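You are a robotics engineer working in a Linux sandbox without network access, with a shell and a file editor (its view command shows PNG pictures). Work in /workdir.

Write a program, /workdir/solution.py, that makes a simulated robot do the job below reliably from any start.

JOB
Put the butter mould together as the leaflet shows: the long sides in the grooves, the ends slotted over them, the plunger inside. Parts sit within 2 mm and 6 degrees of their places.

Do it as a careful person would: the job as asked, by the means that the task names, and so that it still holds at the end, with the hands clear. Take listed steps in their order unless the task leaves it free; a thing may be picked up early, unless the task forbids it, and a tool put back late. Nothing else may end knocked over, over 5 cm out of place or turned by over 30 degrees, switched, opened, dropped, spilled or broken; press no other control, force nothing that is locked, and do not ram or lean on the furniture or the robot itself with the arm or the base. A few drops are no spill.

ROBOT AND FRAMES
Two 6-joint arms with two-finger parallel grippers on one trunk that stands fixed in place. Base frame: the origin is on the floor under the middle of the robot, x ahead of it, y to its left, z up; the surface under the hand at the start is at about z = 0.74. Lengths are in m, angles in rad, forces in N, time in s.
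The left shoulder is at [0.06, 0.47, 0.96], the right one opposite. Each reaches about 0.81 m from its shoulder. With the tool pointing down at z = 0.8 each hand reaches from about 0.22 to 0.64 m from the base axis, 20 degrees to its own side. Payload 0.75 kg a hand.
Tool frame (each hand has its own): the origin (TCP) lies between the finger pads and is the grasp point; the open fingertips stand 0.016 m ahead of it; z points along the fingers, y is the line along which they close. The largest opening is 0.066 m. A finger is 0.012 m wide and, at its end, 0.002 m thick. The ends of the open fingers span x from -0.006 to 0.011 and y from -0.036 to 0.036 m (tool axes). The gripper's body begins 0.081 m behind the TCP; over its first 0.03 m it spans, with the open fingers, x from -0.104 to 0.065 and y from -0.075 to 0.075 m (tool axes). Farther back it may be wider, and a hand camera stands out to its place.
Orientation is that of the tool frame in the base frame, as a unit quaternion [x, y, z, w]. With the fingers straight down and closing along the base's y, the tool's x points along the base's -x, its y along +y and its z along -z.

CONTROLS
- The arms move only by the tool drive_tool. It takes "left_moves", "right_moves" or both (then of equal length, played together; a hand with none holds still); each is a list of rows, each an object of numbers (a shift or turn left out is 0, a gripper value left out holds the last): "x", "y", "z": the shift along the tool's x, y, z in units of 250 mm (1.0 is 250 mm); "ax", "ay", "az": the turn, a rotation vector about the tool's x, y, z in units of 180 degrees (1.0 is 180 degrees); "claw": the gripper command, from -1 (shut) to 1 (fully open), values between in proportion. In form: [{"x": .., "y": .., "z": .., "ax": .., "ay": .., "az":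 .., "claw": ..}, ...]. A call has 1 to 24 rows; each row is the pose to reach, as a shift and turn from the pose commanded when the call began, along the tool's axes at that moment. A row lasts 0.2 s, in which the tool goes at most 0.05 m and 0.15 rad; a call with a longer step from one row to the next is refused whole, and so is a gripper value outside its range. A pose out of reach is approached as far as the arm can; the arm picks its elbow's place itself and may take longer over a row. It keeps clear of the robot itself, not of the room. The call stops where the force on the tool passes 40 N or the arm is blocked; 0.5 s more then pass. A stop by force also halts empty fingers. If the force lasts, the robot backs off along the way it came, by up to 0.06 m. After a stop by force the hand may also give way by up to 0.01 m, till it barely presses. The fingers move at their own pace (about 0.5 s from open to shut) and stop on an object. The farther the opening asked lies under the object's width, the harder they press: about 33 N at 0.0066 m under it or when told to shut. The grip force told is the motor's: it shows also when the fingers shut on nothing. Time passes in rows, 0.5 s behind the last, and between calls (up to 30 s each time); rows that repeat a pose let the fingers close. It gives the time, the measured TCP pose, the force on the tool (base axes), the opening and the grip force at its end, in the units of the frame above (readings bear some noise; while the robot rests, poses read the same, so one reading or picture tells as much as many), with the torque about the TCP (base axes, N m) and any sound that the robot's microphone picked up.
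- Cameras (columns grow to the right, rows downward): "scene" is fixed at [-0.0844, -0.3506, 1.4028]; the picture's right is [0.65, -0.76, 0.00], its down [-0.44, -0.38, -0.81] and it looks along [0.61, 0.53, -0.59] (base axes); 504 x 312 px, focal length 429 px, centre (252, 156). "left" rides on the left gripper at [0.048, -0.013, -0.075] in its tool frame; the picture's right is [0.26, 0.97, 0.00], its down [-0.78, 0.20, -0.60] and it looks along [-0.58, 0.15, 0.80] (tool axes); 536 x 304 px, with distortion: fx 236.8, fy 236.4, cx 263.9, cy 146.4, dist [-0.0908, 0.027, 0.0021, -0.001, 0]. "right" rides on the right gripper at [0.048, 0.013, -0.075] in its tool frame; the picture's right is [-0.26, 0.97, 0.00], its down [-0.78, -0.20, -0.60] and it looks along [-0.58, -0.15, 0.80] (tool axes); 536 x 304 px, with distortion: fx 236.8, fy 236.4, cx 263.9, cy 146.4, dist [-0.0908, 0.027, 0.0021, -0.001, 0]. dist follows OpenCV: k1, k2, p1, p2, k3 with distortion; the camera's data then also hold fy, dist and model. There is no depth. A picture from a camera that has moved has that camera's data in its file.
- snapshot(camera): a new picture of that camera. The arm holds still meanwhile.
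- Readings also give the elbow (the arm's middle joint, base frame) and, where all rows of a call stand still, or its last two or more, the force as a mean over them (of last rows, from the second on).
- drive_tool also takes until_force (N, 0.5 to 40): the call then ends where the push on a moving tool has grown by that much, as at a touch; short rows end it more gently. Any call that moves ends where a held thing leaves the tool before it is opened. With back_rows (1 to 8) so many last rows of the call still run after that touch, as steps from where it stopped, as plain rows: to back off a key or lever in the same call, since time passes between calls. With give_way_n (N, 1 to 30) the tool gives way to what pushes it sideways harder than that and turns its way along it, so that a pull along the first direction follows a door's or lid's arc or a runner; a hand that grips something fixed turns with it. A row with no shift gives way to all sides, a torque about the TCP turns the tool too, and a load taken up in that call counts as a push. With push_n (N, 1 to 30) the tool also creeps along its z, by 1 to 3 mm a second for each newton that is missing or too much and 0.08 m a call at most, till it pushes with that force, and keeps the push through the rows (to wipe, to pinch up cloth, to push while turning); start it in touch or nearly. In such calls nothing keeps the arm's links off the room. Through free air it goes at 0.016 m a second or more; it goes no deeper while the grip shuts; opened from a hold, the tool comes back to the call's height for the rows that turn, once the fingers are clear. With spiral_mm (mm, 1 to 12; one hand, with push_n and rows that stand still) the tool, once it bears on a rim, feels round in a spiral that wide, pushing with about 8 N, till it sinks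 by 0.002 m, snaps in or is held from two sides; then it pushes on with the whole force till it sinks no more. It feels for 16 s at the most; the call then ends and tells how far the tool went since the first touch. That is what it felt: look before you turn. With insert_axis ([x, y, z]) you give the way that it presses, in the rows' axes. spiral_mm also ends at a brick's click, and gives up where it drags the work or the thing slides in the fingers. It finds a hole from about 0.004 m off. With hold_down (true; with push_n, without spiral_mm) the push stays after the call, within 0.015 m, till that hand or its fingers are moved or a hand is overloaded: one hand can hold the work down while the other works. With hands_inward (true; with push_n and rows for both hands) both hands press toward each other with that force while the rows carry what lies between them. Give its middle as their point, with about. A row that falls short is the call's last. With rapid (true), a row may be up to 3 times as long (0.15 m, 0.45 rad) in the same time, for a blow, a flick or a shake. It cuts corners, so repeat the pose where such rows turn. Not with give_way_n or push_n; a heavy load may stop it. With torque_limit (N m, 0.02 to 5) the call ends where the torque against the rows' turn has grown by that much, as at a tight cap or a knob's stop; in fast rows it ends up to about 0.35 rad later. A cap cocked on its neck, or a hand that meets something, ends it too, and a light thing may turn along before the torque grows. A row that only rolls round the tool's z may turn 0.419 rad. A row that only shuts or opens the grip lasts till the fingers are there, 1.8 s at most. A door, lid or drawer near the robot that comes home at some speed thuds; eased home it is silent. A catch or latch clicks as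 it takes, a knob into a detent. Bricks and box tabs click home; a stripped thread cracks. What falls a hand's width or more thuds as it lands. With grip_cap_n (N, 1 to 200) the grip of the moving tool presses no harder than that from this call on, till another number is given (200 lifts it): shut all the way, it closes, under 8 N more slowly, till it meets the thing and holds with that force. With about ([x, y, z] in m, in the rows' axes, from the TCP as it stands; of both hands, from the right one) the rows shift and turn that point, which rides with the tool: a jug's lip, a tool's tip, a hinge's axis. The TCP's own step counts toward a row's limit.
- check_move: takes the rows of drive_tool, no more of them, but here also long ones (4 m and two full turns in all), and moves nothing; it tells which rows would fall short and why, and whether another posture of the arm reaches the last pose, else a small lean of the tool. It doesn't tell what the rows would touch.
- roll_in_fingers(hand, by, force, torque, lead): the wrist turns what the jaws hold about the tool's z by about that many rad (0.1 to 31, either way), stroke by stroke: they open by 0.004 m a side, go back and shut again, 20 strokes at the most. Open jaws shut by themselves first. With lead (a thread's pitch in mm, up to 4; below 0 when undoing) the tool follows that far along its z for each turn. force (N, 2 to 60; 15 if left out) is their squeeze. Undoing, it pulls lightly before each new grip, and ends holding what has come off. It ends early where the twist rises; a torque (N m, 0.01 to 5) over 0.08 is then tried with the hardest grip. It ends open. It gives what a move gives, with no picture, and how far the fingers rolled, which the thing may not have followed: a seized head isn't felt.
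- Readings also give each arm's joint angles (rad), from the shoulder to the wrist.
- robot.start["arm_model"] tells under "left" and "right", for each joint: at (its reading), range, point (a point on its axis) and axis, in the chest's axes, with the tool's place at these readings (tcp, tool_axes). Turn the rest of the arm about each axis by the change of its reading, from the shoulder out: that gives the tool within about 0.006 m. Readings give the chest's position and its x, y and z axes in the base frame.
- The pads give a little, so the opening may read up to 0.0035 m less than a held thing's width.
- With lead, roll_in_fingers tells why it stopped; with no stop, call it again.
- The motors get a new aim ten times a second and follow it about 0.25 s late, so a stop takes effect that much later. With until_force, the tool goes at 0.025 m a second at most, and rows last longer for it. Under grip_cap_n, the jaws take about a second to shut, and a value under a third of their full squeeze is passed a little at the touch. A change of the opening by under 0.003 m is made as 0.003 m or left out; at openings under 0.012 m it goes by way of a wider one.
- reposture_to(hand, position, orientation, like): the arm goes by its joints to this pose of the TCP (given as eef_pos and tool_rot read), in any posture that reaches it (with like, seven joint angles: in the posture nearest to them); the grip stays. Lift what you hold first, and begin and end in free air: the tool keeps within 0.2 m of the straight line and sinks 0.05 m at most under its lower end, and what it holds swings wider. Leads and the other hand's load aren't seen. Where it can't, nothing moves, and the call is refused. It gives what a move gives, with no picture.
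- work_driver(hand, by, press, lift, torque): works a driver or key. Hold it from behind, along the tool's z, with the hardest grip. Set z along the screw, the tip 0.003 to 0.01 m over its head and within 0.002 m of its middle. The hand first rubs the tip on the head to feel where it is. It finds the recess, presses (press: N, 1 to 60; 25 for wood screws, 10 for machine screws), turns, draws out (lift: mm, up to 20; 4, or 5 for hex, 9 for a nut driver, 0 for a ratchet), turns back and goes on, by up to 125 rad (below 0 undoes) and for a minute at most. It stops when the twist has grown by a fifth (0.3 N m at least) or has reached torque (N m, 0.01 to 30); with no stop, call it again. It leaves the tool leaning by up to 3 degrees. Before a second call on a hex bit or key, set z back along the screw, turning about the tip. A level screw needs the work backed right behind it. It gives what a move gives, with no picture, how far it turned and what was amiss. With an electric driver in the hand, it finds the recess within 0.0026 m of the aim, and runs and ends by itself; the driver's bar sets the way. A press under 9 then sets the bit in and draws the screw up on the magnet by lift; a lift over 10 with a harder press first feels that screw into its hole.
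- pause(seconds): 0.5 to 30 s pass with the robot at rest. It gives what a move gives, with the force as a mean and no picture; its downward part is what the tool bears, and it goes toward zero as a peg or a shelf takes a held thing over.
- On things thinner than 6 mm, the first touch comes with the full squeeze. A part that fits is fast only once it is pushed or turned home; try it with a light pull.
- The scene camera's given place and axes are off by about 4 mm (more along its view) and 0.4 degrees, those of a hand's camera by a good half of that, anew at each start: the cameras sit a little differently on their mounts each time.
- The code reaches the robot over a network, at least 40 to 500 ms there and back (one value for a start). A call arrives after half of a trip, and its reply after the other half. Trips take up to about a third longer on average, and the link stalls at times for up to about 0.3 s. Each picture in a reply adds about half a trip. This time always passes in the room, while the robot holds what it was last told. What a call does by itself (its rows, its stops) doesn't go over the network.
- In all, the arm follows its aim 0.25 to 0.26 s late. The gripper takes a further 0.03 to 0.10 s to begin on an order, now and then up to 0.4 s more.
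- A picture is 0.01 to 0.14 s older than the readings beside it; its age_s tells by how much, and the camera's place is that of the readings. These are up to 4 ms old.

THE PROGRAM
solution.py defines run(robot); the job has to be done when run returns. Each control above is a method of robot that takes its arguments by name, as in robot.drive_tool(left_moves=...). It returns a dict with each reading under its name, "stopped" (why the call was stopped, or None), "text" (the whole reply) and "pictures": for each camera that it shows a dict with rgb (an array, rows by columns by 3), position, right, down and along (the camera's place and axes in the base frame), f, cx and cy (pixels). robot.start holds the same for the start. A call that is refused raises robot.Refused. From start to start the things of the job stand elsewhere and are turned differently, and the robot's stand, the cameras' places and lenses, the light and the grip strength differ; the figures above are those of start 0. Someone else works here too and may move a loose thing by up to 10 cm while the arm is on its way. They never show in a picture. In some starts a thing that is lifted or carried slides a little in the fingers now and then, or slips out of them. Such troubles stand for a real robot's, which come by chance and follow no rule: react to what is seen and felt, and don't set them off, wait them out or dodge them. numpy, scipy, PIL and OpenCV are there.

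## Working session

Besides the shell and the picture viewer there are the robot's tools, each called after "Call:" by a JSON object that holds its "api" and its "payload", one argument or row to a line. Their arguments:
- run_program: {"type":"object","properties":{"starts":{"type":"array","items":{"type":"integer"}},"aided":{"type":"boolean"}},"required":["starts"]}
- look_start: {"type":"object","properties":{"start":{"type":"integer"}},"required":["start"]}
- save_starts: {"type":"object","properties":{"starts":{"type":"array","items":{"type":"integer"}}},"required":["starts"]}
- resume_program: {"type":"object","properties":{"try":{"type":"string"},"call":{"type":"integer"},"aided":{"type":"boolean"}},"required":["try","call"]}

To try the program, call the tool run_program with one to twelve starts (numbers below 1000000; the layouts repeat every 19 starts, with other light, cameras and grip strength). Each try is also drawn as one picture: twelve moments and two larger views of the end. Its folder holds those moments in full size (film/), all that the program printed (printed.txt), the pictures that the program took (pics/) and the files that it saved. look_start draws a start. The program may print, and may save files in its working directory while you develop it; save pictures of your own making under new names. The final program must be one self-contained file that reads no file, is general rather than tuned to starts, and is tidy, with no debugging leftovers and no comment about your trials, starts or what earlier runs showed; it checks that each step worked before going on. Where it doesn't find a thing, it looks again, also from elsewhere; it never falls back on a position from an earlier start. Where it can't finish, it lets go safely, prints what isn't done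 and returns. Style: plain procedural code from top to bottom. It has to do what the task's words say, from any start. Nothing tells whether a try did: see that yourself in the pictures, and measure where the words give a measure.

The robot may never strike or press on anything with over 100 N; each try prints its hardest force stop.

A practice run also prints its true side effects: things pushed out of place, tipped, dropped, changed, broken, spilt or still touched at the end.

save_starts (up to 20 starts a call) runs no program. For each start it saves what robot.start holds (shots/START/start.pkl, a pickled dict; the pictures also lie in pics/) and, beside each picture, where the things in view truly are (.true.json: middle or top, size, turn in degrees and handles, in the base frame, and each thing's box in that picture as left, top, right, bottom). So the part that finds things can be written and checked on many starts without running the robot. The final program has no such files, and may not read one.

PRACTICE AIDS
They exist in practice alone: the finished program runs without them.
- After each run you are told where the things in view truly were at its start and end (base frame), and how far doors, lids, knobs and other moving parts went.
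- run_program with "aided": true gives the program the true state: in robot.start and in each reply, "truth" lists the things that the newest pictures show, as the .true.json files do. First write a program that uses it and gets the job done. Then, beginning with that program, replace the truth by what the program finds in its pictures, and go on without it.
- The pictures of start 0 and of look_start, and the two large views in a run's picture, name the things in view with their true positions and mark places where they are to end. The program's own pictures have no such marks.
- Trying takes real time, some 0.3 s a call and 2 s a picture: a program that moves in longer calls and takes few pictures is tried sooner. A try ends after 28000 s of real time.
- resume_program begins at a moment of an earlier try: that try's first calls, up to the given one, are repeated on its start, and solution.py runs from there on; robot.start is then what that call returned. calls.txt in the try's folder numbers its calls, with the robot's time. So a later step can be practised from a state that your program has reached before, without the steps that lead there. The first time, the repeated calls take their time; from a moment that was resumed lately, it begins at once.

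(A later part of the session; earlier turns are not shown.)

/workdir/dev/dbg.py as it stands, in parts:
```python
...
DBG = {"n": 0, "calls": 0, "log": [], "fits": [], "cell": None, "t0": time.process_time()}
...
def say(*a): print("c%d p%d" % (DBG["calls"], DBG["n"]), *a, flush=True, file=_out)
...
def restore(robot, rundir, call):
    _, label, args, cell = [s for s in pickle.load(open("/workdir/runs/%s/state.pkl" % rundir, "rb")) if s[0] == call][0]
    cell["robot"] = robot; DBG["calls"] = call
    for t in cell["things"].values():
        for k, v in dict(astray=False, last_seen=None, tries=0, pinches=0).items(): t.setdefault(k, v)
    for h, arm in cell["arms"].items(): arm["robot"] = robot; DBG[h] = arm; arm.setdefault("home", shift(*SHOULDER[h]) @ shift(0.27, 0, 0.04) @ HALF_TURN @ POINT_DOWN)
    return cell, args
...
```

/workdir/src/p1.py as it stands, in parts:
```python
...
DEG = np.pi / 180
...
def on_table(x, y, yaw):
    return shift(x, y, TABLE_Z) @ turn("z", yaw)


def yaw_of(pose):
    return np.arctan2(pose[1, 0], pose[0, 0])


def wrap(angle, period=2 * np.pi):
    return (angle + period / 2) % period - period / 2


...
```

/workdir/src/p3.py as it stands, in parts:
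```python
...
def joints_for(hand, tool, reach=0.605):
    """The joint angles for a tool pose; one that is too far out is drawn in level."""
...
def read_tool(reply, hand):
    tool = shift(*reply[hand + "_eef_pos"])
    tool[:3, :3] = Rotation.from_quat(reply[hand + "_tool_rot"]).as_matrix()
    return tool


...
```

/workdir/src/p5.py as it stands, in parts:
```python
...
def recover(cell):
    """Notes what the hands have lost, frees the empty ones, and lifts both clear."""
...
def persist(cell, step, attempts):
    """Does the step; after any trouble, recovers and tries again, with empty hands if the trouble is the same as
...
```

View /workdir/dev/z1.png

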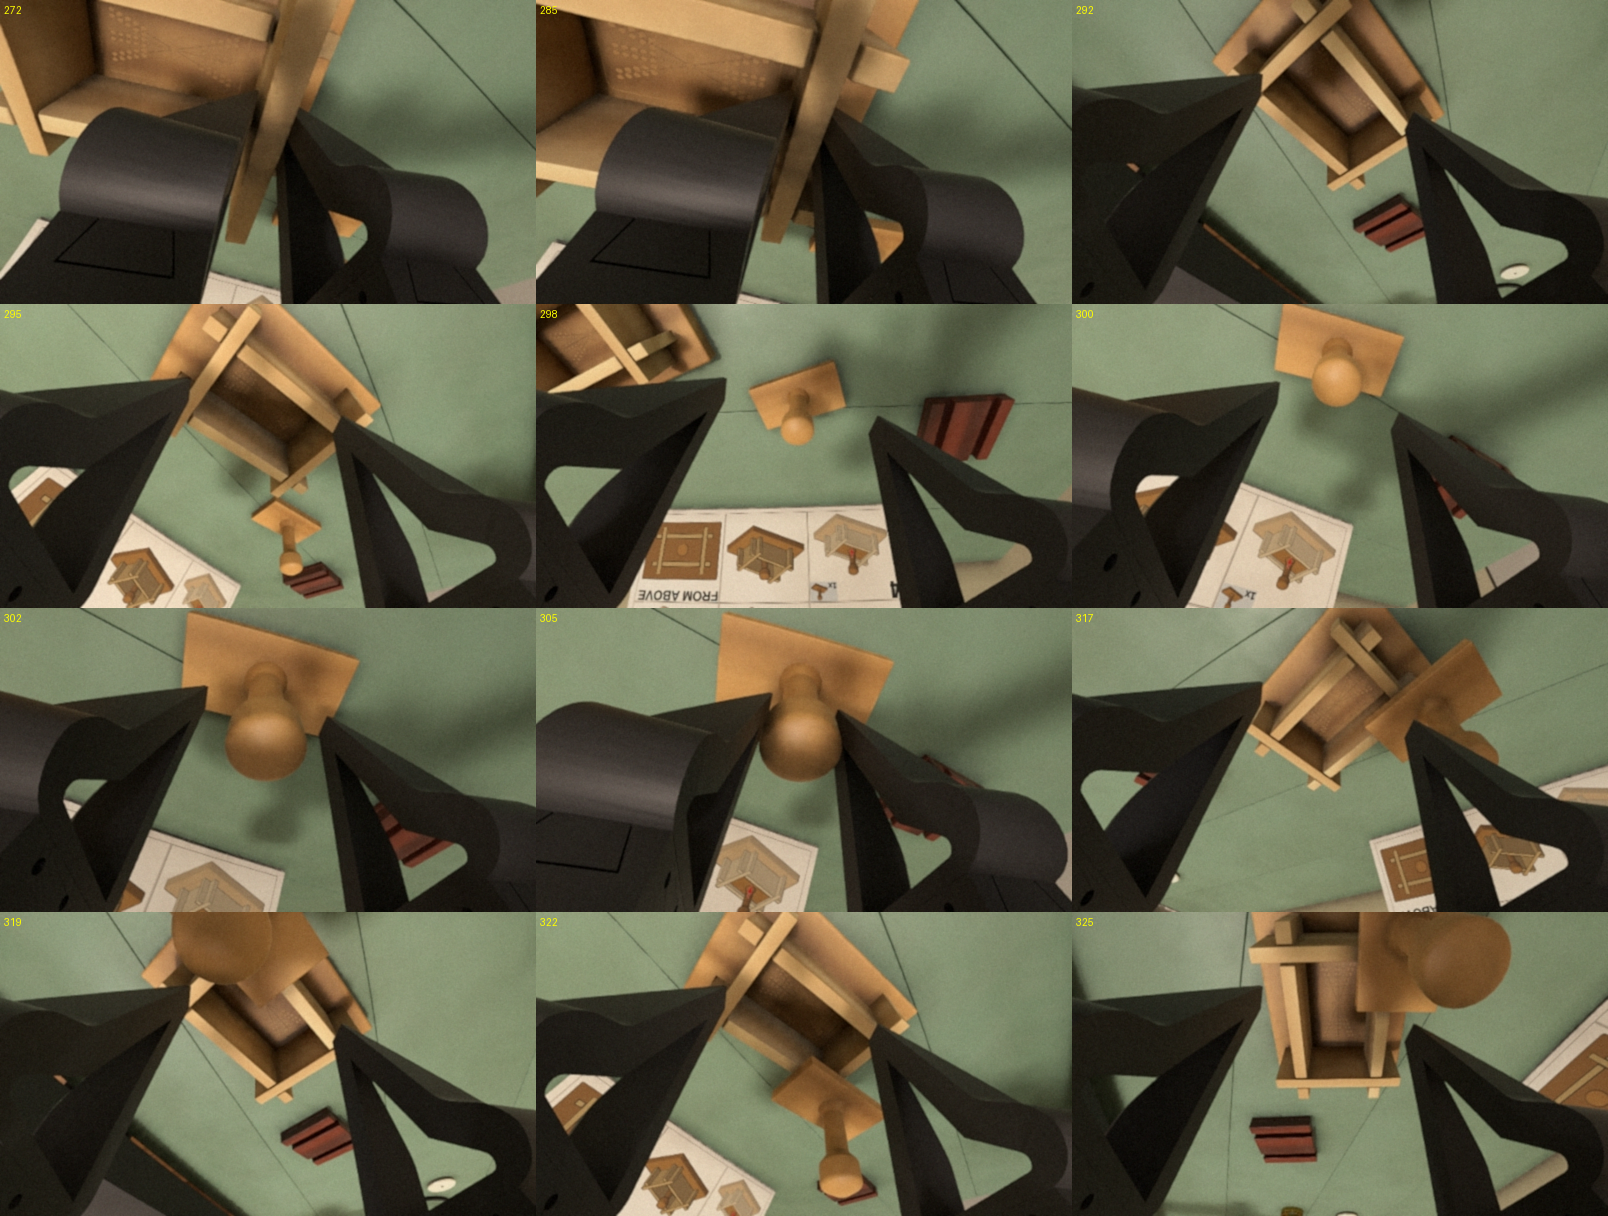

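View /workdir/dev/z2.png

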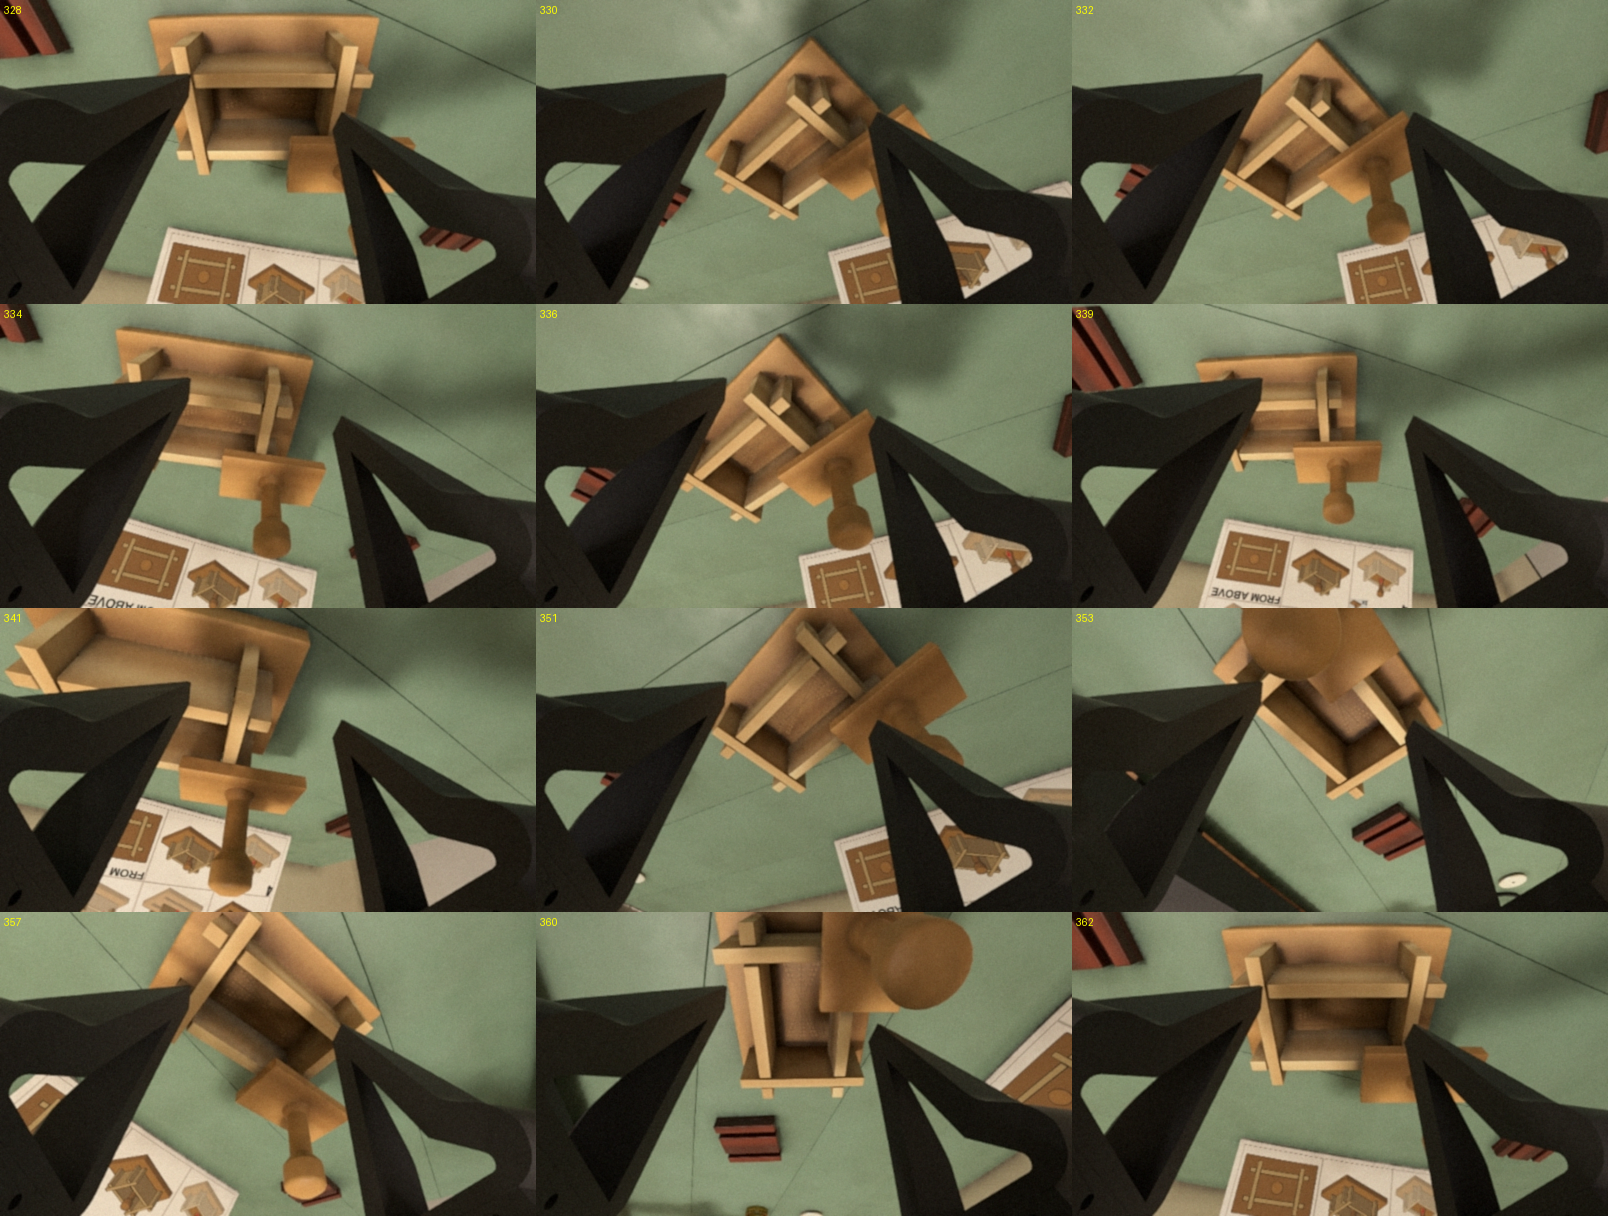

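Call:
{"api": "run_program", "payload": {
  "starts": [203],
  "aided": true
}}

```text
start 203: the program ran to its end; ended at 639 s after 349 calls; force stops 0; side effects: none; picture: runs/041_start203/film.png
truly, at the start (base frame, m): butter mould base middle [0.511, 0.136, 0.751], turned 108.0 degrees; long mould side middle [0.57, 0.561, 0.778], turned 3.0 degrees; short mould end middle [0.421, -0.092, 0.774], turned 20.0 degrees; long mould side middle [0.573, 0.505, 0.778], turned 3.0 degrees; short mould end middle [0.44, -0.144, 0.774], turned 20.0 degrees; butter mould plunger middle [0.521, 0.329, 0.783], turned -73.0 degrees; draining block middle [0.431, -0.118, 0.75], turned -70.0 degrees; new flame crown middle [0.5, -0.43, 0.747], turned -90.0 degrees; enamel burner cap middle [0.64, -0.42, 0.744], turned -90.0 degrees
truly, at the end (base frame, m): butter mould base middle [0.442, 0.142, 0.751], turned 109.0 degrees; long mould side middle [0.41, 0.132, 0.785], turned -72.0 degrees; short mould end middle [0.424, 0.195, 0.788], turned -162.0 degrees; long mould side middle [0.473, 0.153, 0.785], turned -72.0 degrees; short mould end middle [0.458, 0.09, 0.788], turned -161.0 degrees; butter mould plunger middle [0.441, 0.142, 0.805], turned -71.0 degrees; knurled brass nut middle [0.46, -0.55, 0.746], turned -90.0 degrees; new flame crown middle [0.5, -0.43, 0.747], turned -90.0 degrees; burnt flame crown middle [0.46, -0.64, 0.747], turned -90.0 degrees; pan support middle [0.6, -0.56, 0.759], turned -90.0 degrees; enamel burner cap middle [0.64, -0.42, 0.744], turned -90.0 degrees; draining block middle [0.432, -0.121, 0.75], turned -69.0 degrees
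Trouble: the base has moved
The mould is together.
cpu 28 s, pictures 102
```

```bash
cd /workdir
grep -n "CHECKPOINT\|TROUBLE\|NOTE" runs/041_start203/dbg.txt | tail -20; grep -n -B12 "TROUBLE" runs/041_start203/dbg.txt | cut -c1-170
```

```text
51:c80 p24 CHECKPOINT take long 1
58:c89 p28 CHECKPOINT fit_in long 1
101:c129 p40 CHECKPOINT inspect
108:c134 p42 CHECKPOINT fetch end 2
109:c134 p42 CHECKPOINT take end 2
117:c152 p47 CHECKPOINT take end 2
123:c163 p51 CHECKPOINT fit_in end 2
180:c206 p63 NOTE let slide [ 0.83  0.1  22.21  0.14  0.31  0.24]
181:c210 p63 CHECKPOINT inspect
190:c216 p65 CHECKPOINT fetch end 1
191:c216 p65 CHECKPOINT take end 1
199:c234 p70 CHECKPOINT take end 1
207:c249 p76 CHECKPOINT fit_in end 1
245:c282 p83 CHECKPOINT inspect
256:c288 p85 CHECKPOINT fetch plunger
257:c288 p85 CHECKPOINT take plunger
263:c297 p89 CHECKPOINT fit_in plunger
291:c325 p95 CHECKPOINT inspect
304:c331 p97 NOTE true up plunger [-1.25  0.08  0.  ]
308:c341 p100 CHECKPOINT inspect
1-c7 p2 sight left base ok fits 1 m0.97 s345 z1.4 moved [5.5 4.3 0.0 | -0.00 0.00 -0.07]
2-c7 p2 CHECKPOINT inspect
3-c9 p3 sight left base ok fits 1 m0.99 s323 z2.4 moved [2.7 1.5 0.0 | -0.00 0.00 0.35]
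4-c11 p4 sight left base ok fits 5 m0.90 s298 z1.4 moved [84.3 1.8 0.0 | 0.00 -0.01 0.46]
5:c11 p4 TROUBLE the base has moved
```

```bash
cd /workdir && cat > dev/r2.py <<'E'


def resume_at(*_):
    def run(robot):
        cell, args = restore(robot, "041_start203", 297); DBG["calls"] = 265
        for arm in cell["arms"].values():
            arm["joints"] = arm["goal"] = arm["aim"] = joints_for(arm["hand"], read_tool(robot.start, arm["hand"]))
        base = cell["things"]["base"]; yaw = yaw_of(base["pose"])
        base["pose"] = on_table(0.437, 0.134, yaw + wrap(108 * DEG - yaw, np.pi))
        for arm in cell["arms"].values(): arm["anchor"] = None
        recover(cell)
        done = persist(cell, assemble, 5); print("done", done)
        persist(cell, withdraw, 2)
    return run
RESUME = ()
E
dev/build.sh dev/r2.py && python - <<'E'
s=open('/workdir/solution.py').read()
# the override has to come after the hooks
i=s.index('\n\ndef resume_at(*_)'); j=s.index('RESUME = ()\n')+len('RESUME = ()\n')
open('/workdir/solution.py','w').write(s[:i]+s[j:]+s[i:j])
E
cat > dev/build.sh <<'E'
#!/bin/sh
# build.sh [final | testfile [file after the hooks]]
cd /workdir
if [ "$1" = final ]; then cat src/p1.py src/p2.py src/p3.py src/p4.py src/p5.py | grep -v '^ *say(' > solution.py
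else cat src/p1.py src/p2.py src/p3.py src/p4.py src/p5.py $1 dev/dbg.py $2 > solution.py; fi
python -c "compile(open('solution.py').read(),'s','exec')" && wc -l solution.py
E
dev/build.sh "" dev/r2.py; tail -5 solution.py
```

```text
2015 solution.py
2015 solution.py
        recover(cell)
        done = persist(cell, assemble, 5); print("done", done)
        persist(cell, withdraw, 2)
    return run
RESUME = ()
```

Call:
{"api": "resume_program", "payload": {
  "try": "040_start203",
  "call": 265,
  "aided": true
}}

```text
start 203: the program ran to its end; ended at 971 s after 190 calls; force stops 1, the hardest at 51 N; side effects: none; picture: runs/042_start203/film.png
truly, at the start (base frame, m): butter mould base middle [0.511, 0.136, 0.751], turned 108.0 degrees; long mould side middle [0.57, 0.561, 0.778], turned 3.0 degrees; short mould end middle [0.421, -0.092, 0.774], turned 20.0 degrees; long mould side middle [0.573, 0.505, 0.778], turned 3.0 degrees; short mould end middle [0.44, -0.144, 0.774], turned 20.0 degrees; butter mould plunger middle [0.521, 0.329, 0.783], turned -73.0 degrees; draining block middle [0.431, -0.118, 0.75], turned -70.0 degrees; new flame crown middle [0.5, -0.43, 0.747], turned -90.0 degrees; enamel burner cap middle [0.64, -0.42, 0.744], turned -90.0 degrees
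truly, at the end (base frame, m): butter mould base middle [0.39, 0.138, 0.751], turned 98.0 degrees; long mould side middle [0.357, 0.132, 0.785], turned -82.0 degrees; short mould end middle [0.381, 0.192, 0.788], turned -170.0 degrees; long mould side middle [0.422, 0.143, 0.785], turned -82.0 degrees; short mould end middle [0.457, 0.329, 0.766], turned 160.0 degrees; butter mould plunger middle [0.544, 0.314, 0.761], turned -26.0 degrees; knurled brass nut middle [0.46, -0.55, 0.746], turned -90.0 degrees; new flame crown middle [0.5, -0.43, 0.747], turned -90.0 degrees; burnt flame crown middle [0.46, -0.64, 0.747], turned -90.0 degrees; pan support middle [0.6, -0.56, 0.759], turned -90.0 degrees; enamel burner cap middle [0.64, -0.42, 0.744], turned -90.0 degrees
Trouble: the end 1 has moved
Trouble: the fingers missed the end 1
Trouble: the end 1 isn't as it was
Trouble: the left arm was stopped: stopped in row 11 (left hand): the force on the tool passed its limit at 51 N (the readings are from after the stop); the commanded pose is now the measured one
Trouble: the end 1 has moved
done False
cpu 103 s, pictures 61
```

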